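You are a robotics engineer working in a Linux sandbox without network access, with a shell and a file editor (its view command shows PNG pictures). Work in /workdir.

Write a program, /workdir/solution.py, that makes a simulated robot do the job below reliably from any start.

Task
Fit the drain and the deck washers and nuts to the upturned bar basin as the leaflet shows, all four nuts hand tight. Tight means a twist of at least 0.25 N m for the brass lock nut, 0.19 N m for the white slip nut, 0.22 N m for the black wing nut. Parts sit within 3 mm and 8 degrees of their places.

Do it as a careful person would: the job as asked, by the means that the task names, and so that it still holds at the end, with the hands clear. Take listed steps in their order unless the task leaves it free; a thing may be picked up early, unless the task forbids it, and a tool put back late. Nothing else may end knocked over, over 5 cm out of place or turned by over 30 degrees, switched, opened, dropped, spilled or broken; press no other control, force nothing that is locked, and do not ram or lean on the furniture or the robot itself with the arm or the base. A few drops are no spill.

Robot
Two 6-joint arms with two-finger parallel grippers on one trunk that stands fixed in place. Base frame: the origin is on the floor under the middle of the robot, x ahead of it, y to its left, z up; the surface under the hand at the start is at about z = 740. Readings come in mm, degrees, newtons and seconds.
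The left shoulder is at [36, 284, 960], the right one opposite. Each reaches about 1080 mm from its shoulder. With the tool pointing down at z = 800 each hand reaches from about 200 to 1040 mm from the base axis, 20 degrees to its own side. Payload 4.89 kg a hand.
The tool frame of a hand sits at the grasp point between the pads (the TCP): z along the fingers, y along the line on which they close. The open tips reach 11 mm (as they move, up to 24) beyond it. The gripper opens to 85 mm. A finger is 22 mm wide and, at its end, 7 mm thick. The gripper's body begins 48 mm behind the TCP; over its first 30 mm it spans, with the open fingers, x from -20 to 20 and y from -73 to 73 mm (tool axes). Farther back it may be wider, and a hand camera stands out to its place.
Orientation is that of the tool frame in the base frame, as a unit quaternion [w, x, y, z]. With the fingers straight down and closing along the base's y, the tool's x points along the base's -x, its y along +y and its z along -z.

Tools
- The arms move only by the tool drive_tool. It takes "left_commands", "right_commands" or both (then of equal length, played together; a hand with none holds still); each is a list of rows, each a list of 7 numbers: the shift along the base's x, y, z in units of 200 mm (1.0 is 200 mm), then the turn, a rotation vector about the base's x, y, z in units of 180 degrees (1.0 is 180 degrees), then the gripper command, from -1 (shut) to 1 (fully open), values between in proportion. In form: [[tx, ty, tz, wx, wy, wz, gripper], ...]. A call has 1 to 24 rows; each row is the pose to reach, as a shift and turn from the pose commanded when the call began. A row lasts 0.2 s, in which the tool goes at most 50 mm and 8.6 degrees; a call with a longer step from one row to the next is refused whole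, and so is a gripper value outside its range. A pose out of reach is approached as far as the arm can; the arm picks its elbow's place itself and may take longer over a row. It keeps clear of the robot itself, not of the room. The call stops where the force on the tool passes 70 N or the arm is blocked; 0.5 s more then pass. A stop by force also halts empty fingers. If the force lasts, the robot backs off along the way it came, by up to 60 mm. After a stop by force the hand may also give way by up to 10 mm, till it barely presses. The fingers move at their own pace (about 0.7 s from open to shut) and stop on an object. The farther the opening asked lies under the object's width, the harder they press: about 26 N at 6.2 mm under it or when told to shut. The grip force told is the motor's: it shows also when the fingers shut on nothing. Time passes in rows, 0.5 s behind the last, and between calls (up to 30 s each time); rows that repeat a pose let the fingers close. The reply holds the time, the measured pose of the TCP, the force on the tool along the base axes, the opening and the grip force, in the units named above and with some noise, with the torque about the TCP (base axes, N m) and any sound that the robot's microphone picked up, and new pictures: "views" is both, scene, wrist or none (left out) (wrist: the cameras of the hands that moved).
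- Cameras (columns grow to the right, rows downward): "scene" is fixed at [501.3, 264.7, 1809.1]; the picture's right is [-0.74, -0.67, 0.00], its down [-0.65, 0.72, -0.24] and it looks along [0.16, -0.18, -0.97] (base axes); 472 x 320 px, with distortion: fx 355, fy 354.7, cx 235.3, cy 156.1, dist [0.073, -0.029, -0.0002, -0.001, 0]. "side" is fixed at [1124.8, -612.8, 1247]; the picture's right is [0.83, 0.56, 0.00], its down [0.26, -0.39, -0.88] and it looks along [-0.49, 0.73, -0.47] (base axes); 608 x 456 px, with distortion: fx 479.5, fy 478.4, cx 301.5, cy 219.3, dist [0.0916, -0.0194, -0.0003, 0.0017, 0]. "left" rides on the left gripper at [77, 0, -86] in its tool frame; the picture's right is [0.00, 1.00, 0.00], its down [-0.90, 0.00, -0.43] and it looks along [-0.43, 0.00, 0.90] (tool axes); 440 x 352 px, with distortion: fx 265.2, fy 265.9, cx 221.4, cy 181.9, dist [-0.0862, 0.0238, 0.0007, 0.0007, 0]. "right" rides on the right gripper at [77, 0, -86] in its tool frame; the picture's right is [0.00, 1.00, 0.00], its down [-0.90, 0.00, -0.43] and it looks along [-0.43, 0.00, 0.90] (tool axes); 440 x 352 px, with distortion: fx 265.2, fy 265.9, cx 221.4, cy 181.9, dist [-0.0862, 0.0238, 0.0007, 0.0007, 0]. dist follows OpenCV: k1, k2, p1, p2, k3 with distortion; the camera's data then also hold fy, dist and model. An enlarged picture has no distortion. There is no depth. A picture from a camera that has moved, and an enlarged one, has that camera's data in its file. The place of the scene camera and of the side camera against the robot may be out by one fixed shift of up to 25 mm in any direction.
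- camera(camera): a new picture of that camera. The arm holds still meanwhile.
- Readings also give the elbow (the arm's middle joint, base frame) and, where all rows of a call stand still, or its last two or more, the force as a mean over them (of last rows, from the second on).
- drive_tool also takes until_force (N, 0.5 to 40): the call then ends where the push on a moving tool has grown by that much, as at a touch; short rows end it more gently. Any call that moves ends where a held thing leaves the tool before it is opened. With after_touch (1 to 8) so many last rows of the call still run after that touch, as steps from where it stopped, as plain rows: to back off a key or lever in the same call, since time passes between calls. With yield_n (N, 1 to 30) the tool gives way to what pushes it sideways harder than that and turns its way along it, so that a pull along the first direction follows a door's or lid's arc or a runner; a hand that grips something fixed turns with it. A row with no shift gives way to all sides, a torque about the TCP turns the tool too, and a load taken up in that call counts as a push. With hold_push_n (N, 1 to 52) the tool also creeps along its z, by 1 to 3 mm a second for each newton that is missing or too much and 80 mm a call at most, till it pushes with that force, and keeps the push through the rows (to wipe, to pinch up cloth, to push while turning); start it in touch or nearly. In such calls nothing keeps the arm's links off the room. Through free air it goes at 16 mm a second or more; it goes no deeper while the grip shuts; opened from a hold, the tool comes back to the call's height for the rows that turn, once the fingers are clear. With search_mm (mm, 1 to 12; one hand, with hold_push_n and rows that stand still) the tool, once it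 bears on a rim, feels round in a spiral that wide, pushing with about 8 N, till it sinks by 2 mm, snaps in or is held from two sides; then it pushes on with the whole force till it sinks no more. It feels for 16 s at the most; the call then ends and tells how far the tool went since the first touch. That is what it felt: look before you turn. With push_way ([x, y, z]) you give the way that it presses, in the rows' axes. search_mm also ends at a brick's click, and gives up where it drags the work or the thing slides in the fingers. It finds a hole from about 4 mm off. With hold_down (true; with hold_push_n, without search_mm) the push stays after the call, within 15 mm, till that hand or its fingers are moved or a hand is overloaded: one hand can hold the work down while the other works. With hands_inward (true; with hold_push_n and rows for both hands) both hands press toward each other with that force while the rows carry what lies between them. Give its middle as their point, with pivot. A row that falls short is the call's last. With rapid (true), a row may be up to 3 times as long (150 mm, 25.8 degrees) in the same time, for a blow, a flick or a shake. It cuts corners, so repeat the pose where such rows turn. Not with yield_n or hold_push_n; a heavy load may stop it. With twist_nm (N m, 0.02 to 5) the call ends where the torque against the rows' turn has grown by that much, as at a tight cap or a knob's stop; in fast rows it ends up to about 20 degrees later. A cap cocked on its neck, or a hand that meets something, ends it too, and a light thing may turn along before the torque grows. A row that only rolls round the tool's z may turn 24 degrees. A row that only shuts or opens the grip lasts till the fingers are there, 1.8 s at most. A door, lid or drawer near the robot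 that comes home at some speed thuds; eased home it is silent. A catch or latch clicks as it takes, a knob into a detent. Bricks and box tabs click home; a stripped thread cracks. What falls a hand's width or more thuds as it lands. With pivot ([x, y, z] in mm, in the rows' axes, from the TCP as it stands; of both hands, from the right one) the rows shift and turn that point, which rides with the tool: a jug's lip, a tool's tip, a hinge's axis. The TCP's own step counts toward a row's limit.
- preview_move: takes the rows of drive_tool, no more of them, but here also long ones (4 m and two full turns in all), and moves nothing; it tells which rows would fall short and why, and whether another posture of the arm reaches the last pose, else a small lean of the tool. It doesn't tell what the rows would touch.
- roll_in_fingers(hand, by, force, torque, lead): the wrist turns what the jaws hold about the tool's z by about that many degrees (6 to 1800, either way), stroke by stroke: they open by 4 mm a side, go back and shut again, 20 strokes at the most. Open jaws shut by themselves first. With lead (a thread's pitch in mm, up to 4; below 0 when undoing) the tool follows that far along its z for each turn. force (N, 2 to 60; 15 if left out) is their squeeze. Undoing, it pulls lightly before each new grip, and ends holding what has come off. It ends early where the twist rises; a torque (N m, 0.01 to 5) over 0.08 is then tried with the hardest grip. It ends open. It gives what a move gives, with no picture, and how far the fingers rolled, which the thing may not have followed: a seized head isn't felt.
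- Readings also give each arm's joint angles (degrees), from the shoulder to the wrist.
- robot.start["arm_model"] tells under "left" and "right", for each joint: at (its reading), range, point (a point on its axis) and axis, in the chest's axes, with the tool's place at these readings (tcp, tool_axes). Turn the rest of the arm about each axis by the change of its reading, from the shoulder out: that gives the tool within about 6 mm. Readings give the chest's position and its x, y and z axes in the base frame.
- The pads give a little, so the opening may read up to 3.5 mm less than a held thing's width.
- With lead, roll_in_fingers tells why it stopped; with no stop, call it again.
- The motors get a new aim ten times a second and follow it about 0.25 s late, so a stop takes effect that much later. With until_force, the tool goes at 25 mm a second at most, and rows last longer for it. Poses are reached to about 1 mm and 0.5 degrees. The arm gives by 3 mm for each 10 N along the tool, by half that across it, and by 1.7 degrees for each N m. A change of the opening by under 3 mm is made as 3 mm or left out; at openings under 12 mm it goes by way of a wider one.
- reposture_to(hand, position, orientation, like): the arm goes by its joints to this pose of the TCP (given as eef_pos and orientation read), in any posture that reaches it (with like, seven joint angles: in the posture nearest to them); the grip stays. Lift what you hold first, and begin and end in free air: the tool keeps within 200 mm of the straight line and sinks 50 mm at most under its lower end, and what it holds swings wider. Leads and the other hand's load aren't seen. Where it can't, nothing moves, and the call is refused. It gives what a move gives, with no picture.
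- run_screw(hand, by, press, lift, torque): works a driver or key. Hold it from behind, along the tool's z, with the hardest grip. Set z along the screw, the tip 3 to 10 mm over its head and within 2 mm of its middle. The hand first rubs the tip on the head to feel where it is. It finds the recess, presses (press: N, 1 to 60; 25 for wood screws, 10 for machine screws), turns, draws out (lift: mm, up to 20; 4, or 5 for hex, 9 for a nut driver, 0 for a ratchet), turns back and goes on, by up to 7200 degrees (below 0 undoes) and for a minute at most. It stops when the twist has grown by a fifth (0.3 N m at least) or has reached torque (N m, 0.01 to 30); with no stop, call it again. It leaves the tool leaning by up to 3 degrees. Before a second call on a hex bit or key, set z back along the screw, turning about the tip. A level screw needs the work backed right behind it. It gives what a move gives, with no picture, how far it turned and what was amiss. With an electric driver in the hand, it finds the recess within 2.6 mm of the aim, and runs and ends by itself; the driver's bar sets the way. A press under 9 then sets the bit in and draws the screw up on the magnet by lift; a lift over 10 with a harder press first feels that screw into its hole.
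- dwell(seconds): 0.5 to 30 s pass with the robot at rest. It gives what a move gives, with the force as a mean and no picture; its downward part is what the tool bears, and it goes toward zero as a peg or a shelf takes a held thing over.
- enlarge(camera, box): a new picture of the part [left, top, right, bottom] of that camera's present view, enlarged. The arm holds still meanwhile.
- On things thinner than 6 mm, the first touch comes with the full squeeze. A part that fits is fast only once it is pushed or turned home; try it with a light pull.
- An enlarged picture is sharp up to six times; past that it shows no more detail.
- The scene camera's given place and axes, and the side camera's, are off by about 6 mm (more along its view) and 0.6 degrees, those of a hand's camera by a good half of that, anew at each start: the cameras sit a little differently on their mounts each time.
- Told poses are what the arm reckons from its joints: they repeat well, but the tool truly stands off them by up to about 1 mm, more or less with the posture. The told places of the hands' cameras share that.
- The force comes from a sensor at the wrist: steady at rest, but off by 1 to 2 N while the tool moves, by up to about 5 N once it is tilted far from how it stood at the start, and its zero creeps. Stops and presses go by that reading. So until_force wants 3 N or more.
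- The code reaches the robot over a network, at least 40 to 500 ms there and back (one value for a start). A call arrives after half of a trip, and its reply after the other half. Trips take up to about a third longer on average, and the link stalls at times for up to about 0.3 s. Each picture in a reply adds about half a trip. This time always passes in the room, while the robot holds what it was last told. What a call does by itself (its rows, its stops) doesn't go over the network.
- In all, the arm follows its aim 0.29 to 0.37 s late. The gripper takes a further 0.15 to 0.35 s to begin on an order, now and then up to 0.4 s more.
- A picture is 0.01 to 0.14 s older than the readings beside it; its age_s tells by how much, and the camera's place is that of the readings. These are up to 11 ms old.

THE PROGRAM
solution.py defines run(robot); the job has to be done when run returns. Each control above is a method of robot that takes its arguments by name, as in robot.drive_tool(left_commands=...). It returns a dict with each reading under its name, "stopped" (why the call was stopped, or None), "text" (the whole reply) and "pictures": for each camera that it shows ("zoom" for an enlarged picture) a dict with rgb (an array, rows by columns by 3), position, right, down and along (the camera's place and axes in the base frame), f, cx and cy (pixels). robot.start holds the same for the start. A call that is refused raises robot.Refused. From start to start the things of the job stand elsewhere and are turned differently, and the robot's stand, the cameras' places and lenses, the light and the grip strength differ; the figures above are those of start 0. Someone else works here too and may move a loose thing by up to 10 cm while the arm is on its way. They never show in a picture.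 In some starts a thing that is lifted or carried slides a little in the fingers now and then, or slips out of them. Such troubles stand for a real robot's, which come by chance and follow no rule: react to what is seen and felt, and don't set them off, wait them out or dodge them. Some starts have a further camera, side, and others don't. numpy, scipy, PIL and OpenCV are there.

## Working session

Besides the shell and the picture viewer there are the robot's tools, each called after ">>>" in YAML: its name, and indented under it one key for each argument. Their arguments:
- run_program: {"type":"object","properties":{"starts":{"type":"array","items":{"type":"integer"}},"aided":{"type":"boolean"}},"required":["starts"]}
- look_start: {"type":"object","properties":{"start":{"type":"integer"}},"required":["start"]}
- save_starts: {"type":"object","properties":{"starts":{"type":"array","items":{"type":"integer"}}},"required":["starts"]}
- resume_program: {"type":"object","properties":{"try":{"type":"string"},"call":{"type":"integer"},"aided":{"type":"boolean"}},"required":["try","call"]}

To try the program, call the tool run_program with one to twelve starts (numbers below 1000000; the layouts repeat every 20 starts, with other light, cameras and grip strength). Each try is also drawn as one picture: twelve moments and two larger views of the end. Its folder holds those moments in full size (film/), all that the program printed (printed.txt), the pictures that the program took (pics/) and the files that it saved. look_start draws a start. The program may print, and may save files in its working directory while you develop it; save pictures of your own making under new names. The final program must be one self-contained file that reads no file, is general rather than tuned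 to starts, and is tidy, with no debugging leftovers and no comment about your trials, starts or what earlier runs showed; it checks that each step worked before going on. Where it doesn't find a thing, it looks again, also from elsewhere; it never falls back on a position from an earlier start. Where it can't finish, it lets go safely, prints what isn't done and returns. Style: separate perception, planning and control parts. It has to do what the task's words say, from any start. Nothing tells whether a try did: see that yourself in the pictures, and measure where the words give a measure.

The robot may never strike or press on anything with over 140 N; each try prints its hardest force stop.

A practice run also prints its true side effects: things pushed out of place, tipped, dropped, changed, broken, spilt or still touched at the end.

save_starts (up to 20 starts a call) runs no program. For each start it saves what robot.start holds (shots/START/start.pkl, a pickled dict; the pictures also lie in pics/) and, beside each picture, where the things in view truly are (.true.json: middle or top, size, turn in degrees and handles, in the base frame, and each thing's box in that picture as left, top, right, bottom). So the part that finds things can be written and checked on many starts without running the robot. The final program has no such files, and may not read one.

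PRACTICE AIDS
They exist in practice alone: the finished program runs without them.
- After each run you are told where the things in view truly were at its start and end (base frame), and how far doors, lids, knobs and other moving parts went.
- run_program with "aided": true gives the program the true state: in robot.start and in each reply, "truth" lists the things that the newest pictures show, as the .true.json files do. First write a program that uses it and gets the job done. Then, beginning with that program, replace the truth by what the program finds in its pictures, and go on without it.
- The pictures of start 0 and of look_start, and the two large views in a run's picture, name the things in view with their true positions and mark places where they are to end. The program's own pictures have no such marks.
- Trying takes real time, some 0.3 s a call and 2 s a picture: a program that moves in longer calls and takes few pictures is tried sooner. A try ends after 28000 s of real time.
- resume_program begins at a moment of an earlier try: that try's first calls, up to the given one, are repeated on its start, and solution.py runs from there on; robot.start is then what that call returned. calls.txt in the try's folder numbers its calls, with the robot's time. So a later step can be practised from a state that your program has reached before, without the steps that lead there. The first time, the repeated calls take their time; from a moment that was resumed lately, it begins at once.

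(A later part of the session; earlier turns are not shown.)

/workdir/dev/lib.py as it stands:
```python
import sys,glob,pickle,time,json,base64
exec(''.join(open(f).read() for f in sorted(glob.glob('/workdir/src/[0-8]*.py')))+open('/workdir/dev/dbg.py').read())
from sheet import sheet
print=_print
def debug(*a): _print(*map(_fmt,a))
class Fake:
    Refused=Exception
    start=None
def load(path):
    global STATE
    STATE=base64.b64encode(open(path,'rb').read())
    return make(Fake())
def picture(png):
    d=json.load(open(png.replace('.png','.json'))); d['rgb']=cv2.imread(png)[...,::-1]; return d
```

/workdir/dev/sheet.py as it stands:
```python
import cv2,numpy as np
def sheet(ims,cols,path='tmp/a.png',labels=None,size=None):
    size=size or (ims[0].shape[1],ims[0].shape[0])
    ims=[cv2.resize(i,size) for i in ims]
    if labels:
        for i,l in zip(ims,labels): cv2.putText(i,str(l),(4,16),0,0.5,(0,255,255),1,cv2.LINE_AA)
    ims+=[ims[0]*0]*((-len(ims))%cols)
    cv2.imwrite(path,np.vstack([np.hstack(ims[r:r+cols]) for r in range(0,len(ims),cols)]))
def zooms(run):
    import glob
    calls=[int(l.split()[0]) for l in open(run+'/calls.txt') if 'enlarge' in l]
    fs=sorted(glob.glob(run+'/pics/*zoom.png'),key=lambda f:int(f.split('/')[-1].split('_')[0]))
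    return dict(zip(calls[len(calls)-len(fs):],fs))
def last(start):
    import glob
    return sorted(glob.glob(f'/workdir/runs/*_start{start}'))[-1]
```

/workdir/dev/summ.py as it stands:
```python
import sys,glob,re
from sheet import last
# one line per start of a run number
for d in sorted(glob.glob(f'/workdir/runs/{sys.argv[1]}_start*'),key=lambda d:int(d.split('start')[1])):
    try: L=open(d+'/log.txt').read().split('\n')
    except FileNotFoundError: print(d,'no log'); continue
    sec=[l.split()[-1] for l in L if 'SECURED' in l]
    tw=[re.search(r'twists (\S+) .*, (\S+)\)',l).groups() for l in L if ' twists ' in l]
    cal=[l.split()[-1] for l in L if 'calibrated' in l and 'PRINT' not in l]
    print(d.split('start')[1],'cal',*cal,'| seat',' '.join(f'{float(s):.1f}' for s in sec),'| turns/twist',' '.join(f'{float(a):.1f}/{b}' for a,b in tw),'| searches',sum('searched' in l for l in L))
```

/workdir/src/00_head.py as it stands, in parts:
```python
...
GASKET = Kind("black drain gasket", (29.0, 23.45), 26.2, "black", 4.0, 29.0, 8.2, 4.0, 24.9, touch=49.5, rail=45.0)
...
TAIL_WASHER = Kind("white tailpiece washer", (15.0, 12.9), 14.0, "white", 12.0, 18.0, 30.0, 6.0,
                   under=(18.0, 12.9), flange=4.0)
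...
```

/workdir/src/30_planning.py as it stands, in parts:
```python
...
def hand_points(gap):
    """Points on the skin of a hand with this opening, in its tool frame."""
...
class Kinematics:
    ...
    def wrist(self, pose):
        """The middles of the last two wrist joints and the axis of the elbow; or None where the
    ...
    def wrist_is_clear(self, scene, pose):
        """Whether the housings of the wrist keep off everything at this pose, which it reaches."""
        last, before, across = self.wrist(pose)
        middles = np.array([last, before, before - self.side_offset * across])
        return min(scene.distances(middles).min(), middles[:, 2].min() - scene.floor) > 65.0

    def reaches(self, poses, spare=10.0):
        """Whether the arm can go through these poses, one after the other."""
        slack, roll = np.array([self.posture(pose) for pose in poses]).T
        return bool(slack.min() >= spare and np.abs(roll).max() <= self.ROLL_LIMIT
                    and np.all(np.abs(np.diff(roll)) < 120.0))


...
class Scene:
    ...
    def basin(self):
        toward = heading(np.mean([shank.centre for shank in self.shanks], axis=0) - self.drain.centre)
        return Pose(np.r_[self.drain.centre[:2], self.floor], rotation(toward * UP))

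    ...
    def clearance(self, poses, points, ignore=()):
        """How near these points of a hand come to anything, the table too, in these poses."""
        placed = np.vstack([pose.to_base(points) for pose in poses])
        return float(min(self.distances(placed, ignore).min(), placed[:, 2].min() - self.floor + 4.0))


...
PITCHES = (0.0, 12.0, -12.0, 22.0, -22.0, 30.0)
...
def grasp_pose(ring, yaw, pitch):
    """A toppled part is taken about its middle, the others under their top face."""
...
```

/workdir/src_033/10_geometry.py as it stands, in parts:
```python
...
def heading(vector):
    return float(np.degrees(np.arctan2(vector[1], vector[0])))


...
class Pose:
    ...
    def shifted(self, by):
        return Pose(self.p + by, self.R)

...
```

>>> run_program:
  starts: [412,415,417,403,407,419,400,401,405,409,410,414]

```text
start 412: the program ran to its end; ended at 1572 s after 744 calls; force stops 0; side effects: none; picture: runs/033_start412/film.png
truly, at the start (base frame, mm): upturned bar basin middle [705.0, 137.0, 822.0], turned -90.0 degrees; black drain gasket middle [600.0, 410.0, 754.0], turned -90.0 degrees; red friction ring middle [752.0, 413.0, 753.0], turned -93.0 degrees; white tailpiece washer middle [554.0, 398.0, 752.0], turned -69.0 degrees; chrome tailpiece middle [624.0, -249.0, 790.0], turned 48.0 degrees; steel deck washer middle [609.0, -84.0, 753.0], turned -89.0 degrees; steel deck washer middle [676.0, -80.0, 753.0], turned -90.0 degrees; brass lock nut middle [692.0, 496.0, 746.0], turned -14.0 degrees; white slip nut middle [883.0, -261.0, 748.0], turned 67.0 degrees; black wing nut middle [501.0, 491.0, 758.0], turned -28.0 degrees; black wing nut middle [842.0, -84.0, 758.0], turned 86.0 degrees
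truly, at the end (base frame, mm): upturned bar basin middle [705.0, 136.0, 822.0], turned -90.0 degrees; black drain gasket middle [748.0, 135.0, 870.0], turned -90.0 degrees; red friction ring middle [747.0, 136.0, 873.0], turned -95.0 degrees; white tailpiece washer middle [747.0, 136.0, 907.0], turned -117.0 degrees; chrome tailpiece middle [747.0, 136.0, 955.0], turned 49.0 degrees; steel deck washer middle [580.0, 210.0, 749.0], turned -49.0 degrees; steel deck washer middle [581.0, 61.0, 749.0], turned -130.0 degrees; brass lock nut middle [747.0, 136.0, 880.0], turned -22.0 degrees; white slip nut middle [747.0, 136.0, 903.0], turned 1.0 degrees; black wing nut middle [580.0, 211.0, 768.0], turned -15.0 degrees; black wing nut middle [581.0, 61.0, 768.0], turned -16.0 degrees
[614] Trying again: the fingers met something on their way to the white slip nut.
[744] ALL DONE

start 415: the program ran to its end; ended at 1818 s after 1005 calls; force stops 0; side effects: none; picture: runs/033_start415/film.png
truly, at the start (base frame, mm): upturned bar basin middle [680.0, 102.0, 822.0], turned -90.0 degrees; black drain gasket middle [591.0, 362.0, 754.0], turned -86.0 degrees; red friction ring middle [668.0, 361.0, 753.0], turned -89.0 degrees; white tailpiece washer middle [497.0, 315.0, 746.0], turned -117.0 degrees; chrome tailpiece middle [872.0, -107.0, 790.0], turned 51.0 degrees; steel deck washer middle [608.0, -130.0, 753.0], turned -90.0 degrees; steel deck washer middle [676.0, -130.0, 753.0], turned -90.0 degrees; brass lock nut middle [536.0, 567.0, 746.0], turned 87.0 degrees; white slip nut middle [784.0, -266.0, 748.0], turned 15.0 degrees; black wing nut middle [867.0, 372.0, 758.0], turned -66.0 degrees; black wing nut middle [632.0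, -268.0, 758.0], turned -119.0 degrees
truly, at the end (base frame, mm): upturned bar basin middle [681.0, 102.0, 822.0], turned -90.0 degrees; black drain gasket middle [723.0, 101.0, 870.0], turned -90.0 degrees; red friction ring middle [723.0, 101.0, 873.0], turned -98.0 degrees; white tailpiece washer middle [723.0, 102.0, 907.0], turned -136.0 degrees; chrome tailpiece middle [723.0, 102.0, 955.0], turned -9.0 degrees; steel deck washer middle [557.0, 178.0, 749.0], turned -130.0 degrees; steel deck washer middle [556.0, 27.0, 749.0], turned -90.0 degrees; brass lock nut middle [723.0, 102.0, 880.0], turned 75.0 degrees; white slip nut middle [723.0, 102.0, 903.0], turned -48.0 degrees; black wing nut middle [556.0, 177.0, 768.0], turned -11.0 degrees; black wing nut middle [556.0, 27.0, 768.0], turned 169.0 degrees
[1005] ALL DONE

start 417: the program ran to its end; ended at 1578 s after 733 calls; force stops 0; side effects: none; picture: runs/033_start417/film.png
truly, at the start (base frame, mm): upturned bar basin middle [674.0, 43.0, 822.0], turned -86.0 degrees; black drain gasket middle [600.0, 310.0, 754.0], turned -90.0 degrees; red friction ring middle [697.0, 311.0, 753.0], turned -90.0 degrees; white tailpiece washer middle [915.0, 390.0, 746.0], turned -11.0 degrees; chrome tailpiece middle [626.0, -345.0, 790.0], turned 55.0 degrees; steel deck washer middle [608.0, -180.0, 753.0], turned -90.0 degrees; steel deck washer middle [676.0, -180.0, 753.0], turned -90.0 degrees; brass lock nut middle [681.0, 508.0, 746.0], turned 78.0 degrees; white slip nut middle [914.0, -246.0, 748.0], turned -147.0 degrees; black wing nut middle [697.0, 431.0, 758.0], turned -52.0 degrees; black wing nut middle [502.0, -186.0, 758.0], turned 139.0 degrees
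truly, at the end (base frame, mm): upturned bar basin middle [674.0, 43.0, 822.0], turned -86.0 degrees; black drain gasket middle [716.0, 45.0, 870.0], turned -90.0 degrees; red friction ring middle [716.0, 45.0, 873.0], turned -91.0 degrees; white tailpiece washer middle [716.0, 46.0, 907.0], turned -11.0 degrees; chrome tailpiece middle [715.0, 45.0, 955.0], turned 54.0 degrees; steel deck washer middle [544.0, 108.0, 749.0], turned -130.0 degrees; steel deck washer middle [555.0, -41.0, 749.0], turned -130.0 degrees; brass lock nut middle [716.0, 46.0, 880.0], turned 71.0 degrees; white slip nut middle [716.0, 46.0, 903.0], turned -166.0 degrees; black wing nut middle [554.0, -41.0, 768.0], turned -5.0 degrees; black wing nut middle [544.0, 109.0, 768.0], turned 171.0 degrees
[733] ALL DONE

start 403: the program ran to its end; ended at 1510 s after 706 calls; force stops 0; side effects: none; picture: runs/033_start403/film.png
truly, at the start (base frame, mm): upturned bar basin middle [718.0, 96.0, 822.0], turned 98.0 degrees; black drain gasket middle [600.0, 360.0, 754.0], turned -90.0 degrees; red friction ring middle [690.0, 360.0, 753.0], turned -90.0 degrees; white tailpiece washer middle [707.0, 479.0, 754.0], turned -107.0 degrees; chrome tailpiece middle [645.0, -323.0, 790.0], turned -93.0 degrees; steel deck washer middle [608.0, -130.0, 753.0], turned -90.0 degrees; steel deck washer middle [676.0, -130.0, 753.0], turned -90.0 degrees; brass lock nut middle [738.0, 498.0, 746.0], turned 69.0 degrees; white slip nut middle [723.0, -210.0, 748.0], turned -66.0 degrees; black wing nut middle [856.0, 351.0, 758.0], turned 167.0 degrees; black wing nut middle [897.0, -234.0, 758.0], turned 120.0 degrees
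truly, at the end (base frame, mm): upturned bar basin middle [717.0, 96.0, 822.0], turned 98.0 degrees; black drain gasket middle [677.0, 90.0, 870.0], turned -91.0 degrees; red friction ring middle [676.0, 90.0, 873.0], turned -91.0 degrees; white tailpiece washer middle [676.0, 90.0, 907.0], turned -12.0 degrees; chrome tailpiece middle [676.0, 90.0, 955.0], turned -93.0 degrees; steel deck washer middle [852.0, 40.0, 749.0], turned -30.0 degrees; steel deck washer middle [831.0, 188.0, 749.0], turned -130.0 degrees; brass lock nut middle [676.0, 90.0, 880.0], turned 63.0 degrees; white slip nut middle [676.0, 90.0, 903.0], turned -65.0 degrees; black wing nut middle [831.0, 188.0, 768.0], turned 119.0 degrees; black wing nut middle [852.0, 39.0, 768.0], turned -131.0 degrees
[452] Trying again: the fingers missed the white tailpiece washer.
[706] ALL DONE

start 407: the program ran to its end; ended at 1273 s after 616 calls; force stops 0; side effects: none; picture: runs/033_start407/film.png
truly, at the start (base frame, mm): upturned bar basin middle [695.0, 160.0, 822.0], turned -90.0 degrees; black drain gasket middle [600.0, 410.0, 754.0], turned -90.0 degrees; red friction ring middle [690.0, 410.0, 753.0], turned -90.0 degrees; white tailpiece washer middle [548.0, 405.0, 753.0], turned -76.0 degrees; chrome tailpiece middle [813.0, -256.0, 790.0], turned 61.0 degrees; steel deck washer middle [608.0, -80.0, 753.0], turned -90.0 degrees; steel deck washer middle [671.0, -79.0, 753.0], turned -95.0 degrees; brass lock nut middle [720.0, 533.0, 746.0], turned 102.0 degrees; white slip nut middle [911.0, -108.0, 748.0], turned 68.0 degrees; black wing nut middle [751.0, 357.0, 758.0], turned 84.0 degrees; black wing nut middle [790.0, -78.0, 758.0], turned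 147.0 degrees; leaflet middle [1018.0, 246.0, 873.0], turned -95.0 degrees
truly, at the end (base frame, mm): upturned bar basin middle [695.0, 160.0, 822.0], turned -90.0 degrees; black drain gasket middle [738.0, 159.0, 870.0], turned -91.0 degrees; red friction ring middle [737.0, 161.0, 873.0], turned -94.0 degrees; white tailpiece washer middle [547.0, 405.0, 753.0], turned -76.0 degrees; chrome tailpiece middle [813.0, -256.0, 790.0], turned 61.0 degrees; steel deck washer middle [570.0, 235.0, 749.0], turned -50.0 degrees; steel deck washer middle [570.0, 85.0, 749.0], turned -56.0 degrees; brass lock nut middle [737.0, 160.0, 880.0], turned 96.0 degrees; white slip nut middle [911.0, -108.0, 748.0], turned 68.0 degrees; black wing nut middle [570.0, 235.0, 768.0], turned 171.0 degrees; black wing nut middle [570.0, 85.0, 768.0], turned 171.0 degrees
[576] Trying again: no way was found to take the white tailpiece washer.
[581] Trying again: no way was found to take the white tailpiece washer.
[587] Trying again: no way was found to take the white tailpiece washer.
[592] Trying again: no way was found to take the white tailpiece washer.
[598] Trying again: no way was found to take the white tailpiece washer.
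[603] Trying again: no way was found to take the white tailpiece washer.
[609] Trying again: no way was found to take the white tailpiece washer.
[615] Trying again: no way was found to take the white tailpiece washer.
[615] Stopping: the white tailpiece washer could not be fitted.
[616] Not done: white tailpiece washer, chrome tailpiece, white slip nut.

start 419: the program ran to its end; ended at 1653 s after 741 calls; force stops 0; side effects: none; picture: runs/033_start419/film.png
truly, at the start (base frame, mm): upturned bar basin middle [742.0, 102.0, 822.0], turned -83.0 degrees; black drain gasket middle [650.0, 360.0, 754.0], turned -90.0 degrees; red friction ring middle [740.0, 360.0, 753.0], turned -90.0 degrees; white tailpiece washer middle [746.0, 345.0, 760.0], turned 133.0 degrees; chrome tailpiece middle [805.0, -154.0, 790.0], turned 71.0 degrees; steel deck washer middle [655.0, -126.0, 753.0], turned -94.0 degrees; steel deck washer middle [726.0, -130.0, 753.0], turned -90.0 degrees; brass lock nut middle [714.0, 468.0, 746.0], turned 94.0 degrees; white slip nut middle [882.0, -244.0, 748.0], turned -151.0 degrees; black wing nut middle [866.0, 461.0, 758.0], turned 154.0 degrees; black wing nut middle [560.0, -223.0, 758.0], turned -26.0 degrees
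truly, at the end (base frame, mm): upturned bar basin middle [742.0, 102.0, 822.0], turned -83.0 degrees; black drain gasket middle [784.0, 106.0, 870.0], turned -94.0 degrees; red friction ring middle [784.0, 108.0, 873.0], turned -92.0 degrees; white tailpiece washer middle [784.0, 106.0, 907.0], turned 134.0 degrees; chrome tailpiece middle [784.0, 107.0, 955.0], turned 91.0 degrees; steel deck washer middle [609.0, 162.0, 749.0], turned -134.0 degrees; steel deck washer middle [628.0, 13.0, 749.0], turned -130.0 degrees; brass lock nut middle [784.0, 107.0, 880.0], turned 88.0 degrees; white slip nut middle [784.0, 107.0, 903.0], turned 90.0 degrees; black wing nut middle [627.0, 12.0, 768.0], turned 166.0 degrees; black wing nut middle [609.0, 161.0, 768.0], turned -12.0 degrees
[741] ALL DONE

start 400: the program ran to its end; ended at 1553 s after 766 calls; force stops 0; side effects: none; picture: runs/033_start400/film.png
truly, at the start (base frame, mm): upturned bar basin middle [651.0, 76.0, 822.0], turned 91.0 degrees; black drain gasket middle [600.0, 360.0, 754.0], turned -90.0 degrees; red friction ring middle [679.0, 363.0, 753.0], turned -90.0 degrees; white tailpiece washer middle [701.0, 280.0, 746.0], turned 177.0 degrees; chrome tailpiece middle [871.0, 110.0, 790.0], turned 54.0 degrees; steel deck washer middle [608.0, -130.0, 753.0], turned -90.0 degrees; steel deck washer middle [670.0, -132.0, 753.0], turned -86.0 degrees; brass lock nut middle [938.0, 401.0, 746.0], turned 95.0 degrees; white slip nut middle [759.0, -194.0, 748.0], turned -61.0 degrees; black wing nut middle [615.0, 460.0, 758.0], turned 126.0 degrees; black wing nut middle [848.0, -280.0, 758.0], turned -3.0 degrees
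truly, at the end (base frame, mm): upturned bar basin middle [651.0, 75.0, 822.0], turned 91.0 degrees; black drain gasket middle [608.0, 73.0, 870.0], turned -93.0 degrees; red friction ring middle [609.0, 74.0, 873.0], turned -93.0 degrees; white tailpiece washer middle [609.0, 74.0, 907.0], turned 167.0 degrees; chrome tailpiece middle [608.0, 74.0, 955.0], turned 55.0 degrees; steel deck washer middle [778.0, 1.0, 749.0], turned 36.0 degrees; steel deck washer middle [774.0, 151.0, 749.0], turned 54.0 degrees; brass lock nut middle [609.0, 74.0, 880.0], turned 90.0 degrees; white slip nut middle [609.0, 74.0, 903.0], turned -60.0 degrees; black wing nut middle [774.0, 152.0, 768.0], turned 0.0 degrees; black wing nut middle [777.0, 2.0, 768.0], turned -153.0 degrees
[145] Trying again: the fingers missed the black wing nut.
[766] ALL DONE

start 401: the program ran to its end; ended at 2081 s after 1084 calls; force stops 0; side effects: none; picture: runs/033_start401/film.png
truly, at the start (base frame, mm): upturned bar basin middle [730.0, 91.0, 822.0], turned -94.0 degrees; black drain gasket middle [600.0, 360.0, 754.0], turned -90.0 degrees; red friction ring middle [698.0, 358.0, 753.0], turned -88.0 degrees; white tailpiece washer middle [518.0, 303.0, 746.0], turned 131.0 degrees; chrome tailpiece middle [610.0, -204.0, 790.0], turned 140.0 degrees; steel deck washer middle [608.0, -130.0, 753.0], turned -90.0 degrees; steel deck washer middle [676.0, -130.0, 753.0], turned -90.0 degrees; brass lock nut middle [779.0, 513.0, 746.0], turned 179.0 degrees; white slip nut middle [633.0, -337.0, 748.0], turned -139.0 degrees; black wing nut middle [620.0, 507.0, 758.0], turned 54.0 degrees; black wing nut middle [748.0, -233.0, 758.0], turned -131.0 degrees
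truly, at the end (base frame, mm): upturned bar basin middle [730.0, 91.0, 822.0], turned -94.0 degrees; black drain gasket middle [772.0, 87.0, 870.0], turned -92.0 degrees; red friction ring middle [772.0, 88.0, 873.0], turned -95.0 degrees; white tailpiece washer middle [771.0, 88.0, 907.0], turned 131.0 degrees; chrome tailpiece middle [771.0, 88.0, 955.0], turned 140.0 degrees; steel deck washer middle [599.0, 27.0, 749.0], turned -74.0 degrees; steel deck washer middle [611.0, 176.0, 749.0], turned -51.0 degrees; brass lock nut middle [772.0, 88.0, 880.0], turned 169.0 degrees; white slip nut middle [772.0, 88.0, 903.0], turned -121.0 degrees; black wing nut middle [611.0, 176.0, 768.0], turned -11.0 degrees; black wing nut middle [599.0, 26.0, 768.0], turned 171.0 degrees
[1084] ALL DONE

start 405: the program ran to its end; ended at 1686 s after 740 calls; force stops 0; side effects: none; picture: runs/033_start405/film.png
truly, at the start (base frame, mm): upturned bar basin middle [788.0, -61.0, 822.0], turned -91.0 degrees; black drain gasket middle [641.0, 215.0, 754.0], turned -89.0 degrees; red friction ring middle [736.0, 210.0, 753.0], turned -95.0 degrees; white tailpiece washer middle [562.0, 59.0, 746.0], turned -98.0 degrees; chrome tailpiece middle [560.0, -282.0, 790.0], turned -164.0 degrees; steel deck washer middle [658.0, -280.0, 753.0], turned -90.0 degrees; steel deck washer middle [729.0, -276.0, 753.0], turned -91.0 degrees; brass lock nut middle [709.0, 294.0, 746.0], turned -102.0 degrees; white slip nut middle [678.0, -513.0, 748.0], turned -92.0 degrees; black wing nut middle [900.0, 161.0, 758.0], turned -158.0 degrees; black wing nut middle [809.0, -458.0, 758.0], turned 80.0 degrees
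truly, at the end (base frame, mm): upturned bar basin middle [787.0, -62.0, 822.0], turned -91.0 degrees; black drain gasket middle [830.0, -63.0, 870.0], turned 131.0 degrees; red friction ring middle [829.0, -63.0, 873.0], turned -97.0 degrees; white tailpiece washer middle [829.0, -63.0, 907.0], turned -99.0 degrees; chrome tailpiece middle [829.0, -64.0, 955.0], turned 135.0 degrees; steel deck washer middle [665.0, 15.0, 749.0], turned -50.0 degrees; steel deck washer middle [660.0, -134.0, 749.0], turned -51.0 degrees; brass lock nut middle [829.0, -63.0, 880.0], turned -108.0 degrees; white slip nut middle [829.0, -63.0, 903.0], turned -91.0 degrees; black wing nut middle [664.0, 15.0, 768.0], turned 169.0 degrees; black wing nut middle [661.0, -135.0, 768.0], turned -11.0 degrees
[740] ALL DONE

start 409: the program ran to its end; ended at 846 s after 387 calls; force stops 0; side effects: none; picture: runs/033_start409/film.png
truly, at the start (base frame, mm): upturned bar basin middle [681.0, 90.0, 822.0], turned -175.0 degrees; black drain gasket middle [600.0, 360.0, 754.0], turned -90.0 degrees; red friction ring middle [740.0, 360.0, 753.0], turned -88.0 degrees; white tailpiece washer middle [528.0, 323.0, 746.0], turned -104.0 degrees; chrome tailpiece middle [848.0, -157.0, 790.0], turned 27.0 degrees; steel deck washer middle [611.0, -128.0, 753.0], turned -88.0 degrees; steel deck washer middle [676.0, -130.0, 753.0], turned -90.0 degrees; brass lock nut middle [659.0, 534.0, 746.0], turned 88.0 degrees; white slip nut middle [805.0, -293.0, 748.0], turned -48.0 degrees; black wing nut middle [804.0, 463.0, 758.0], turned -90.0 degrees; black wing nut middle [664.0, -254.0, 758.0], turned -10.0 degrees; leaflet middle [983.0, 200.0, 873.0],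 turned -87.0 degrees
truly, at the end (base frame, mm): upturned bar basin middle [681.0, 90.0, 822.0], turned -175.0 degrees; black drain gasket middle [600.0, 360.0, 754.0], turned -90.0 degrees; red friction ring middle [740.0, 360.0, 753.0], turned -88.0 degrees; white tailpiece washer middle [528.0, 323.0, 746.0], turned -104.0 degrees; chrome tailpiece middle [848.0, -157.0, 790.0], turned 27.0 degrees; steel deck washer middle [596.0, 208.0, 749.0], turned -128.0 degrees; steel deck washer middle [746.0, 220.0, 749.0], turned -130.0 degrees; brass lock nut middle [659.0, 534.0, 746.0], turned 88.0 degrees; white slip nut middle [805.0, -293.0, 748.0], turned -48.0 degrees; black wing nut middle [596.0, 208.0, 768.0], turned -52.0 degrees; black wing nut middle [745.0, 220.0, 768.0], turned -10.0 degrees
[379] Trying again: no way was found to take the black drain gasket.
[380] Trying again: no way was found to take the black drain gasket.
[381] Trying again: no way was found to take the black drain gasket.
[382] Trying again: no way was found to take the black drain gasket.
[383] Trying again: no way was found to take the black drain gasket.
[384] Trying again: no way was found to take the black drain gasket.
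[385] Trying again: no way was found to take the black drain gasket.
[386] Trying again: no way was found to take the black drain gasket.
[386] Stopping: the black drain gasket could not be fitted.
[387] Not done: black drain gasket, red friction ring, brass lock nut, white tailpiece washer, chrome tailpiece, white slip nut.

start 410: the program ran to its end; ended at 1680 s after 834 calls; force stops 0; side effects: none; picture: runs/033_start410/film.png
truly, at the start (base frame, mm): upturned bar basin middle [698.0, 76.0, 822.0], turned -83.0 degrees; black drain gasket middle [600.0, 310.0, 754.0], turned -90.0 degrees; red friction ring middle [686.0, 314.0, 753.0], turned -90.0 degrees; white tailpiece washer middle [615.0, 432.0, 746.0], turned -89.0 degrees; chrome tailpiece middle [741.0, -198.0, 790.0], turned 152.0 degrees; steel deck washer middle [616.0, -177.0, 753.0], turned -91.0 degrees; steel deck washer middle [676.0, -180.0, 753.0], turned -90.0 degrees; brass lock nut middle [636.0, 522.0, 746.0], turned -127.0 degrees; white slip nut middle [766.0, -327.0, 748.0], turned -23.0 degrees; black wing nut middle [834.0, 369.0, 758.0], turned 85.0 degrees; black wing nut middle [829.0, -207.0, 758.0], turned 110.0 degrees
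truly, at the end (base frame, mm): upturned bar basin middle [698.0, 75.0, 822.0], turned -83.0 degrees; black drain gasket middle [739.0, 79.0, 870.0], turned -93.0 degrees; red friction ring middle [740.0, 80.0, 873.0], turned -92.0 degrees; white tailpiece washer middle [739.0, 80.0, 907.0], turned -90.0 degrees; chrome tailpiece middle [740.0, 80.0, 955.0], turned 112.0 degrees; steel deck washer middle [566.0, 135.0, 749.0], turned -131.0 degrees; steel deck washer middle [583.0, -13.0, 749.0], turned -139.0 degrees; brass lock nut middle [740.0, 80.0, 880.0], turned -100.0 degrees; white slip nut middle [740.0, 80.0, 903.0], turned -84.0 degrees; black wing nut middle [565.0, 135.0, 768.0], turned -8.0 degrees; black wing nut middle [582.0, -14.0, 768.0], turned 180.0 degrees
[462] Trying again: the brass lock nut is not where it was.
[834] ALL DONE

start 414: the program ran to its end; ended at 2082 s after 1008 calls; force stops 0; side effects: none; picture: runs/033_start414/film.png
truly, at the start (base frame, mm): upturned bar basin middle [805.0, -59.0, 822.0], turned -96.0 degrees; black drain gasket middle [647.0, 207.0, 754.0], turned -93.0 degrees; red friction ring middle [766.0, 210.0, 753.0], turned -97.0 degrees; white tailpiece washer middle [914.0, 199.0, 746.0], turned -12.0 degrees; chrome tailpiece middle [842.0, -372.0, 790.0], turned -20.0 degrees; steel deck washer middle [655.0, -275.0, 753.0], turned -90.0 degrees; steel deck washer middle [725.0, -277.0, 753.0], turned -90.0 degrees; brass lock nut middle [556.0, 198.0, 746.0], turned -12.0 degrees; white slip nut middle [796.0, -528.0, 748.0], turned -158.0 degrees; black wing nut middle [721.0, 421.0, 758.0], turned -21.0 degrees; black wing nut middle [883.0, -284.0, 758.0], turned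 -5.0 degrees
truly, at the end (base frame, mm): upturned bar basin middle [805.0, -59.0, 822.0], turned -96.0 degrees; black drain gasket middle [846.0, -64.0, 870.0], turned -123.0 degrees; red friction ring middle [847.0, -63.0, 873.0], turned -129.0 degrees; white tailpiece washer middle [914.0, 199.0, 746.0], turned -12.0 degrees; chrome tailpiece middle [842.0, -372.0, 790.0], turned -20.0 degrees; steel deck washer middle [688.0, 28.0, 749.0], turned -50.0 degrees; steel deck washer middle [672.0, -121.0, 749.0], turned -50.0 degrees; brass lock nut middle [846.0, -64.0, 880.0], turned -61.0 degrees; white slip nut middle [796.0, -528.0, 748.0], turned -158.0 degrees; black wing nut middle [673.0, -121.0, 768.0], turned -10.0 degrees; black wing nut middle [688.0, 28.0, 768.0], turned -36.0 degrees
[199] Trying again: the fingers missed the black wing nut.
[1000] Trying again: no way was found to take the white tailpiece washer.
[1001] Trying again: no way was found to take the white tailpiece washer.
[1002] Trying again: no way was found to take the white tailpiece washer.
[1003] Trying again: no way was found to take the white tailpiece washer.
[1004] Trying again: no way was found to take the white tailpiece washer.
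[1005] Trying again: no way was found to take the white tailpiece washer.
[1006] Trying again: no way was found to take the white tailpiece washer.
[1007] Trying again: no way was found to take the white tailpiece washer.
[1007] Stopping: the white tailpiece washer could not be fitted.
[1008] Not done: white tailpiece washer, chrome tailpiece, white slip nut.
```

```bash
cd /workdir/dev; python3 summ.py 033; ls ../runs/033_start40[79] ../runs/033_start414 | grep trouble | head -30; for s in 407 409 414; do echo == $s; grep -h "leaflet" ../runs/033_start$s/log.txt | cut -c1-700; grep -B8 -m1 "no way" ../runs/033_start$s/log.txt | cut -c1-230; done
```

```text
400 cal 0.86 0.24 | seat 0.2 -0.4 -0.1 -0.5 -1.0 0.1 -0.2 0.1 0.1 -0.2 | turns/twist 4.2/0.61 4.2/0.62 4.3/0.53 4.0/0.43 | searches 0
401 cal 0.25 0.21 | seat -0.1 0.0 -0.6 -0.3 -1.8 -0.8 -0.7 0.1 0.0 -0.8 | turns/twist 4.2/0.57 4.2/0.57 6.0/0.49 4.0/0.50 | searches 0
403 cal 0.53 0.12 | seat 0.4 0.6 0.3 0.4 -0.4 0.2 0.2 0.1 0.0 -0.7 | turns/twist 4.2/1.01 4.2/0.53 4.1/0.53 4.0/0.62 | searches 0
405 cal 0.49 0.20 | seat 0.0 0.2 0.0 -0.1 -0.2 0.1 0.0 0.1 0.1 -0.3 | turns/twist 4.2/0.48 4.2/0.64 4.0/0.54 4.0/0.82 | searches 1
407 cal 0.25 0.25 | seat -0.1 0.2 -0.6 0.0 -1.2 -0.5 -0.5 | turns/twist 4.2/0.56 4.2/0.51 4.2/0.53 | searches 0
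409 cal 0.33 0.23 | seat -0.3 -0.5 -0.6 -0.7 | turns/twist 4.1/0.63 4.2/0.55 | searches 0
410 cal 0.33 0.26 | seat -0.4 -0.6 0.0 -0.5 -0.5 0.1 0.2 0.1 0.1 -0.8 | turns/twist 4.2/0.60 4.0/0.53 4.1/0.58 4.0/0.69 | searches 0
412 cal 0.69 0.32 | seat -1.1 -1.0 -0.1 -1.1 -0.6 0.0 -0.2 0.2 0.0 -1.1 | turns/twist 4.1/0.45 4.2/0.61 4.0/0.71 4.0/0.90 | searches 0
414 cal 0.52 0.17 | seat -0.2 -0.2 -0.3 -0.4 -1.4 -0.5 -0.3 | turns/twist 4.2/0.48 4.2/0.63 6.0/0.42 | searches 2
415 cal 0.37 0.25 | seat -0.2 -0.1 -0.2 -0.2 -1.0 -0.4 -0.3 0.1 0.3 -0.1 | turns/twist 4.2/0.57 4.2/0.81 5.3/0.51 4.1/0.57 | searches 0
417 cal 0.25 0.17 | seat -0.2 -0.4 -0.4 -0.7 -1.5 -0.8 -1.1 0.1 0.1 -0.5 | turns/twist 4.1/0.44 4.0/0.53 4.0/0.52 4.0/0.45 | searches 0
419 cal 0.17 0.16 | seat -0.3 -0.1 -0.4 -1.2 -1.4 -1.0 -1.1 0.1 0.1 -0.5 | turns/twist 4.2/0.58 4.2/0.79 4.2/0.56 4.0/0.73 | searches 0
state_trouble576.pkl
state_trouble581.pkl
state_trouble587.pkl
state_trouble592.pkl
state_trouble598.pkl
state_trouble603.pkl
state_trouble609.pkl
state_trouble615.pkl
state_trouble379.pkl
state_trouble380.pkl
state_trouble381.pkl
state_trouble382.pkl
state_trouble383.pkl
state_trouble384.pkl
state_trouble385.pkl
state_trouble386.pkl
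state_trouble1000.pkl
state_trouble1001.pkl
state_trouble1002.pkl
state_trouble1003.pkl
state_trouble1004.pkl
state_trouble1005.pkl
state_trouble1006.pkl
state_trouble1007.pkl
state_trouble199.pkl
== 407
[41 63s] leaflet (910.00, 35.00, 460.00) ((black wing nut, [747.5 353.9 778. ], 0.35, 0.96), (black drain gasket, [596.9 406.8 757. ], 1.98, 0.93), (brass lock nut, [716.8 530.8 754.2], 0.28, 0.94), (red friction ring, [686.7 407.2 756.2], 0.30, 0.84), (white slip nut, [ 912.2 -111.3  754.6], 0.32, 0.97), (black wing nut, [790.7 -81.4 772.5], 0.60, 0.97), (chrome tailpiece, [ 814.8 -260.1  836.5], 0.02, 0.97), (steel deck washer, [609.1 -83.1 751.3], 0.37, 0.97), (steel deck washer, [671.8 -82.2 751.9], 0.35, 0.98), (white tailpiece washer, [540.5 401.5 761.1], 24.61, 0.77))
[564 1081s] sight drain ([-0.1 -0.   0.9], 0.94, 1.00)
[568 1091s] touch left 0.00 34.97 -0.48 [-0.3  0.4  1.1]
[570 1093s] SECURED brass lock nut -0.48
[570 1093s] STATE step7
[574 1103s] resting white tailpiece washer ([547.4 404.4 752.5], 25.19, 179.46, 0.96)
[574 1103s] confirm ((white tailpiece washer, 0.70)) ((white tailpiece washer, [544.8 404.4 758. ], 25.19, 0.96))
[576 1110s] inspect [547.4 404.4 740. ] left
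[576 1110s] resting white tailpiece washer ([547.2 405.3 752.8], 25.08, -179.53, 0.93)
[576 1110s] PRINT Trying again: no way was found to take the white tailpiece washer.
== 409
[42 72s] leaflet (885.00, -15.00, 405.00) ((white tailpiece washer, [524.7 322.7 758.3], 0.24, 0.88), (red friction ring, [737.4 359.7 759.2], 0.49, 0.84), (black wing nut, [801.2 462.6 780.7], 0.21, 0.96), (brass lock nut, [656.  533.1 758.3], 0.37, 0.93), (white slip nut, [ 803.6 -292.2  752.4], 0.28, 0.89), (chrome tailpiece, [ 847.3 -156.3  833.2], 0.40, 0.93), (steel deck washer, [ 674.5 -128.7  747.9], 0.43, 0.99), (black wing nut, [ 659.3 -250.7  778.4], 4.77, 0.64), (steel deck washer, [ 609.6 -126.4  748.1], 0.38, 0.98), (black drain gasket, [597.2 359.  757.6], 5.72, 0.79))
[361 725s]    twist -54.84 0.36 0.36 28.80
[363 727s]    twist -58.34 0.55 0.55 29.30
[365 730s]    after 0.02 -0.01
[366 731s] twists 4.15 (0.00, 0.00, 0.00, 0.00, 0.00, 0.00, 0.00, 0.00, 0.00, 0.55) 0.00
[369 735s] sight black wing nut ([-0.3 -0.2 -0. ], 0.55, 0.91)
[374 746s] touch left 0.00 -58.17 -0.69 [ 1.  -0.5  2.6]
[376 749s] SECURED black wing nut -0.69
[376 749s] STATE step4
[379 761s] PRINT Trying again: no way was found to take the black drain gasket.
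== 414
[82 163s] leaflet (980.00, -300.00, 160.00) ((black drain gasket, [642.2 207.1 758.6], 1.72, 0.83), (brass lock nut, [550.  198.  758.2], 1.13, 0.91), (red friction ring, [759.8 210.1 759.5], 0.28, 0.87), (white tailpiece washer, [908.4 198.7 755.5], 0.68, 0.92), (black wing nut, [716.8 419.  777.5], 0.19, 0.95), (steel deck washer, [ 731.6 -283.8  756.6], 0.22, 0.99), (steel deck washer, [ 662.5 -282.1  756.8], 0.43, 0.99), (chrome tailpiece, [ 849.2 -378.7  841.1], 0.69, 0.95), (black wing nut, [ 891.3 -290.7  777.1], 0.28, 0.94), (white slip nut, [ 803.  -534.5  759.5], 0.37, 0.93))
[984 1851s]    twist -96.44 0.16 0.42 56.10
[986 1853s]    twist -99.94 0.33 0.42 56.30
[988 1856s]    after 0.01 0.00
[989 1858s] twists 6.00 (0.00, 0.00, 0.00, 0.00, 0.00, 0.00, 0.00, 0.46, 0.41, 0.42) 0.00
[991 1859s] sight drain ([-0.  -0.1  0.1], 0.44, 1.00)
[995 1870s] touch right 0.00 -99.77 -0.28 [ 0.8 -0.4  0.8]
[997 1872s] SECURED brass lock nut -0.28
[997 1872s] STATE step7
[1000 1896s] PRINT Trying again: no way was found to take the white tailpiece washer.
```

```bash
cd /workdir/runs; for s in 415 401 414; do echo == $s; grep "STATE step\|PRINT\|aside\|inspect" 033_start$s/log.txt | cut -c1-110 | head -40; done
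```

```text
== 415
[97 166s] STATE step0
[128 244s] STATE step1
[160 325s] STATE step2
[274 551s] STATE step3
[411 795s] STATE step4
[443 867s] STATE step5
[474 940s] STATE step6
[839 1415s] STATE step7
[863 1470s] STATE step8
[887 1523s] STATE step9
[1005 1818s] PRINT ALL DONE
== 401
[73 132s] STATE step0
[105 218s] STATE step1
[137 297s] STATE step2
[252 541s] STATE step3
[367 786s] STATE step4
[400 862s] STATE step5
[431 939s] STATE step6
[922 1656s] STATE step7
[946 1713s] STATE step8
[971 1771s] STATE step9
[1084 2081s] PRINT ALL DONE
== 414
[122 247s] STATE step0
[153 334s] STATE step1
[185 420s] STATE step2
[199 470s] PRINT Trying again: the fingers missed the black wing nut.
[321 722s] STATE step3
[437 971s] STATE step4
[469 1056s] STATE step5
[504 1167s] STATE step6
[997 1872s] STATE step7
[1000 1896s] PRINT Trying again: no way was found to take the white tailpiece washer.
[1001 1896s] PRINT Trying again: no way was found to take the white tailpiece washer.
[1002 1896s] PRINT Trying again: no way was found to take the white tailpiece washer.
[1003 1896s] PRINT Trying again: no way was found to take the white tailpiece washer.
[1004 1896s] PRINT Trying again: no way was found to take the white tailpiece washer.
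[1005 1896s] PRINT Trying again: no way was found to take the white tailpiece washer.
[1006 1896s] PRINT Trying again: no way was found to take the white tailpiece washer.
[1007 1896s] PRINT Trying again: no way was found to take the white tailpiece washer.
[1007 1896s] PRINT Stopping: the white tailpiece washer could not be fitted.
[1008 2082s] PRINT Not done: white tailpiece washer, chrome tailpiece, white slip nut.
```

```bash
cd /workdir/dev; cat > t9.py <<'EOF'
from lib import *
for run,st,kind in (('033_start407','576',TAIL_WASHER),('033_start409','379',GASKET),('033_start414','1000',TAIL_WASHER)):
    job=load(f'../runs/{run}/state_trouble{st}.pkl'); sc=job.scene
    ring=next(r for r in sc.loose if r.kind is kind)
    print(run,ring.centre,ring.tilt,ring.support,'rails',[(r.kind.name[:9],r.centre,y) for r,y in sc.rails],'leaflet',sc.leaflet,'basin',sc.basin.p,heading(sc.basin.R[:,0]))
    print('  loose',[(r.kind.name[:12],r.centre) for r in sc.loose])
    for pitch in PITCHES[:5] if not kind.offset else (0.,):
        out=[]
        for yaw in range(-150,181,30):
            arm=job.arms[0]
            pose=grasp_pose(ring,yaw,pitch).shifted((3. if kind.offset else 0)*ring.axis)
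            way=[pose.shifted(h*ring.axis) for h in (55,33,16,0)]
            out.append(f"{yaw}:{'' if arm.kinematics.reaches(way[::3]) else 'R'}{'' if arm.kinematics.wrist(pose) is None or arm.kinematics.wrist_is_clear(sc,pose) else 'W'}{min(sc.clearance(way,hand_points(kind.width+7),[ring]),sc.clearance([pose],hand_points(kind.width),[ring])):.1f}")
        print('  ',pitch,*out)
EOF
python3 t9.py; sed -n '/STATE step6/,/STATE step7/p' ../runs/033_start401/log.txt | cut -c1-170 | awk 'NR<32 || /after|twists/'
```

```text
033_start407 [544.7 405.3 758.2] 25.0821480021343 0.9270833333333334 rails [('black dra', array([599.7, 409.8, 756. ]), 0.0), ('red frict', array([689.7, 409.7, 754. ]), 0.0), ('steel dec', array([608.6, -79.8, 754. ]), 0.0), ('steel dec', array([671.6, -79. , 754. ]), 0.0)] leaflet (np.float64(910.0), np.float64(35.0), np.float64(460.0)) basin [737.3 160.9 740. ] -179.77766051068767
  loose [('white slip n', array([ 911.7, -108.1,  757. ])), ('chrome tailp', array([ 813.7, -256.2,  840. ])), ('white tailpi', array([544.7, 405.3, 758.2]))]
   0.0 -150:-4.7 -120:-4.7 -90:-3.9 -60:-3.2 -30:-2.1 0:-3.4 30:-4.7 60:-4.7 90:-3.9 120:-3.2 150:-2.1 180:-3.4
   12.0 -150:R-3.7 -120:-5.1 -90:-4.9 -60:-4.3 -30:R-1.7 0:R-3.4 30:R-4.9 60:-4.4 90:-4.4 120:-3.2 150:-0.3 180:-2.2
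   -12.0 -150:R-4.9 -120:-4.4 -90:-4.4 -60:-3.2 -30:-0.3 0:-2.2 30:-3.7 60:-5.1 90:-4.9 120:-4.3 150:R-1.7 180:R-3.4
   22.0 -150:R-3.4 -120:-6.0 -90:-5.6 -60:R-4.4 -30:R-1.6 0:R-3.4 30:R-6.3 60:-5.4 90:-4.8 120:-4.2 150:-0.4 180:-0.8
   -22.0 -150:R-6.3 -120:-5.4 -90:-4.8 -60:-4.2 -30:-0.4 0:-0.8 30:-3.4 60:-6.0 90:-5.6 120:R-4.4 150:R-1.6 180:R-3.4
033_start409 [600.4 359.4 751.8] 5.722869809222593 0.7916666666666666 rails [('red frict', array([740.3, 359.8, 754. ]), 0.0), ('black dra', array([599. , 360.5, 753.9]), 0.0), ('steel dec', array([ 675.9, -130.5,  754. ]), 0.0), ('steel dec', array([ 611.1, -128.1,  754. ]), 0.0)] leaflet (np.float64(885.0), np.float64(-15.0), np.float64(405.0)) basin [684.4  47.2 740. ] 94.69066897599113
  loose [('red friction', array([740.3, 359.8, 754. ])), ('brass lock n', array([658.9, 533.2, 753. ])), ('white slip n', array([ 804.8, -293.9,  757. ])), ('chrome tailp', array([ 848.1, -158.2,  840. ])), ('black drain ', array([600.4, 359.4, 751.8])), ('white tailpi', array([527.8, 323. , 752. ]))]
   0.0 -150:-3.0 -120:-4.9 -90:-5.2 -60:-4.6 -30:-3.0 0:-2.3 30:-1.2 60:-0.6 90:-0.2 120:-0.6 150:-1.2 180:-2.3
033_start414 [914.1 199.1 752. ] 0.6765385024813201 0.9166666666666666 rails [('black dra', array([647.5, 207.4, 756. ]), 0.0), ('red frict', array([765.8, 210.3, 754. ]), 0.0), ('steel dec', array([ 725. , -277.4,  754. ]), 0.0), ('steel dec', array([ 656. , -275.5,  754. ]), 0.0)] leaflet (np.float64(980.0), np.float64(-300.0), np.float64(160.0)) basin [846.5 -63.9 740. ] 174.13588567246018
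  loose [('white tailpi', array([914.1, 199.1, 752. ])), ('chrome tailp', array([ 842.2, -372.7,  840. ])), ('white slip n', array([ 796.2, -528. ,  757. ]))]
   0.0 -150:-6.2 -120:-6.2 -90:-6.3 -60:-4.9 -30:-6.0 0:-6.1 30:-6.2 60:-6.2 90:-6.3 120:-4.9 150:-6.0 180:R-6.1
   12.0 -150:R-7.4 -120:-8.4 -90:-8.5 -60:-4.1 -30:-7.4 0:-8.4 30:-8.5 60:-7.5 90:-5.1 120:R-3.9 150:R-5.2 180:R-7.1
   -12.0 -150:-8.5 -120:-7.5 -90:-5.1 -60:R-3.9 -30:R-5.2 0:R-7.1 30:R-7.4 60:-8.4 90:-8.5 120:-4.1 150:-7.4 180:R-8.4
   22.0 -150:R-8.2 -120:R-10.2 -90:-10.4 -60:-4.1 -30:-8.2 0:-10.1 30:-10.3 60:-8.9 90:-13.7 120:R-2.4 150:R-11.6 180:R-8.0
   -22.0 -150:-10.3 -120:-8.9 -90:-5.3 -60:R-2.4 -30:R-5.9 0:R-8.0 30:R-8.2 60:R-10.2 90:-10.4 120:-4.1 150:-8.2 180:R-10.1
[431 939s] STATE step6
[438 970s] hover brass lock nut left 0.00 0.00 0.00 [779.3 512.5 753. ] ([779.1 512.5 752.9], 0.13, 0.95)
[441 976s] down False -0.2 p [779.2 512.6 762.9] yaw -0.11 F [ 0.9 -0.5  0. ] T (0.06, 0.15, 0.02) gap 70.80 
[444 979s] held ([-0.2 -0.4 -0.6], 0.15, 0.90) gap 56.80
[447 990s] post 0.00 134.00 [771.6  87.6 901. ] ([0.2 0.2 0.2], 1.00)
[448 990s] held ([ 0.  -0.  -0.1], 0.34, 0.88) gap 56.80
[451 999s] lowered 143.57 True [ 0.9 -0.9  0.2]
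[455 1003s] sight drain ([-0.  -0.   0.6], 0.74, 1.00)
[455 1003s] screw left 0.00 110.00 -130.00 110.00 [771.8  87.7 895.5]
[464 1020s] free (0.01, 0.01, 0.01)
[499 1106s]    twist 92.41 0.33 0.33 56.40
[501 1108s]    twist 88.91 0.16 0.33 56.80
[503 1110s]    twist 85.41 0.17 0.33 56.80
[505 1113s]    twist 81.91 0.01 0.33 56.80
[507 1115s]    twist 78.41 -0.10 0.33 56.40
[509 1118s]    twist 74.91 -0.02 0.33 56.00
[511 1120s]    twist 71.41 0.30 0.33 56.00
[513 1122s]    twist 67.91 0.30 0.33 56.40
[515 1125s]    twist 64.41 0.24 0.33 56.80
[517 1128s]    twist 60.91 0.17 0.33 56.80
[519 1130s]    twist 57.41 0.08 0.33 56.80
[521 1133s]    twist 53.91 0.01 0.33 56.40
[523 1135s]    twist 50.41 0.08 0.33 56.00
[525 1138s]    twist 46.91 0.43 0.43 56.40
[527 1140s]    twist 43.41 0.15 0.43 56.80
[529 1142s]    twist 39.91 0.21 0.43 56.80
[531 1145s]    twist 36.41 0.12 0.43 56.80
[533 1147s]    twist 32.91 0.12 0.43 56.80
[535 1150s]    twist 29.41 -0.04 0.43 56.00
[537 1152s]    twist 25.91 0.32 0.43 56.00
[539 1155s]    twist 22.41 0.40 0.43 56.40
[627 1269s]    after -0.00 -0.00
[769 1454s]    after -0.01 0.00
[913 1640s]    after 0.03 -0.02
[914 1641s] twists 5.99 (0.00, 0.00, 0.00, 0.00, 0.00, 0.00, 0.00, 0.44, 0.45, 0.49) 0.00
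```

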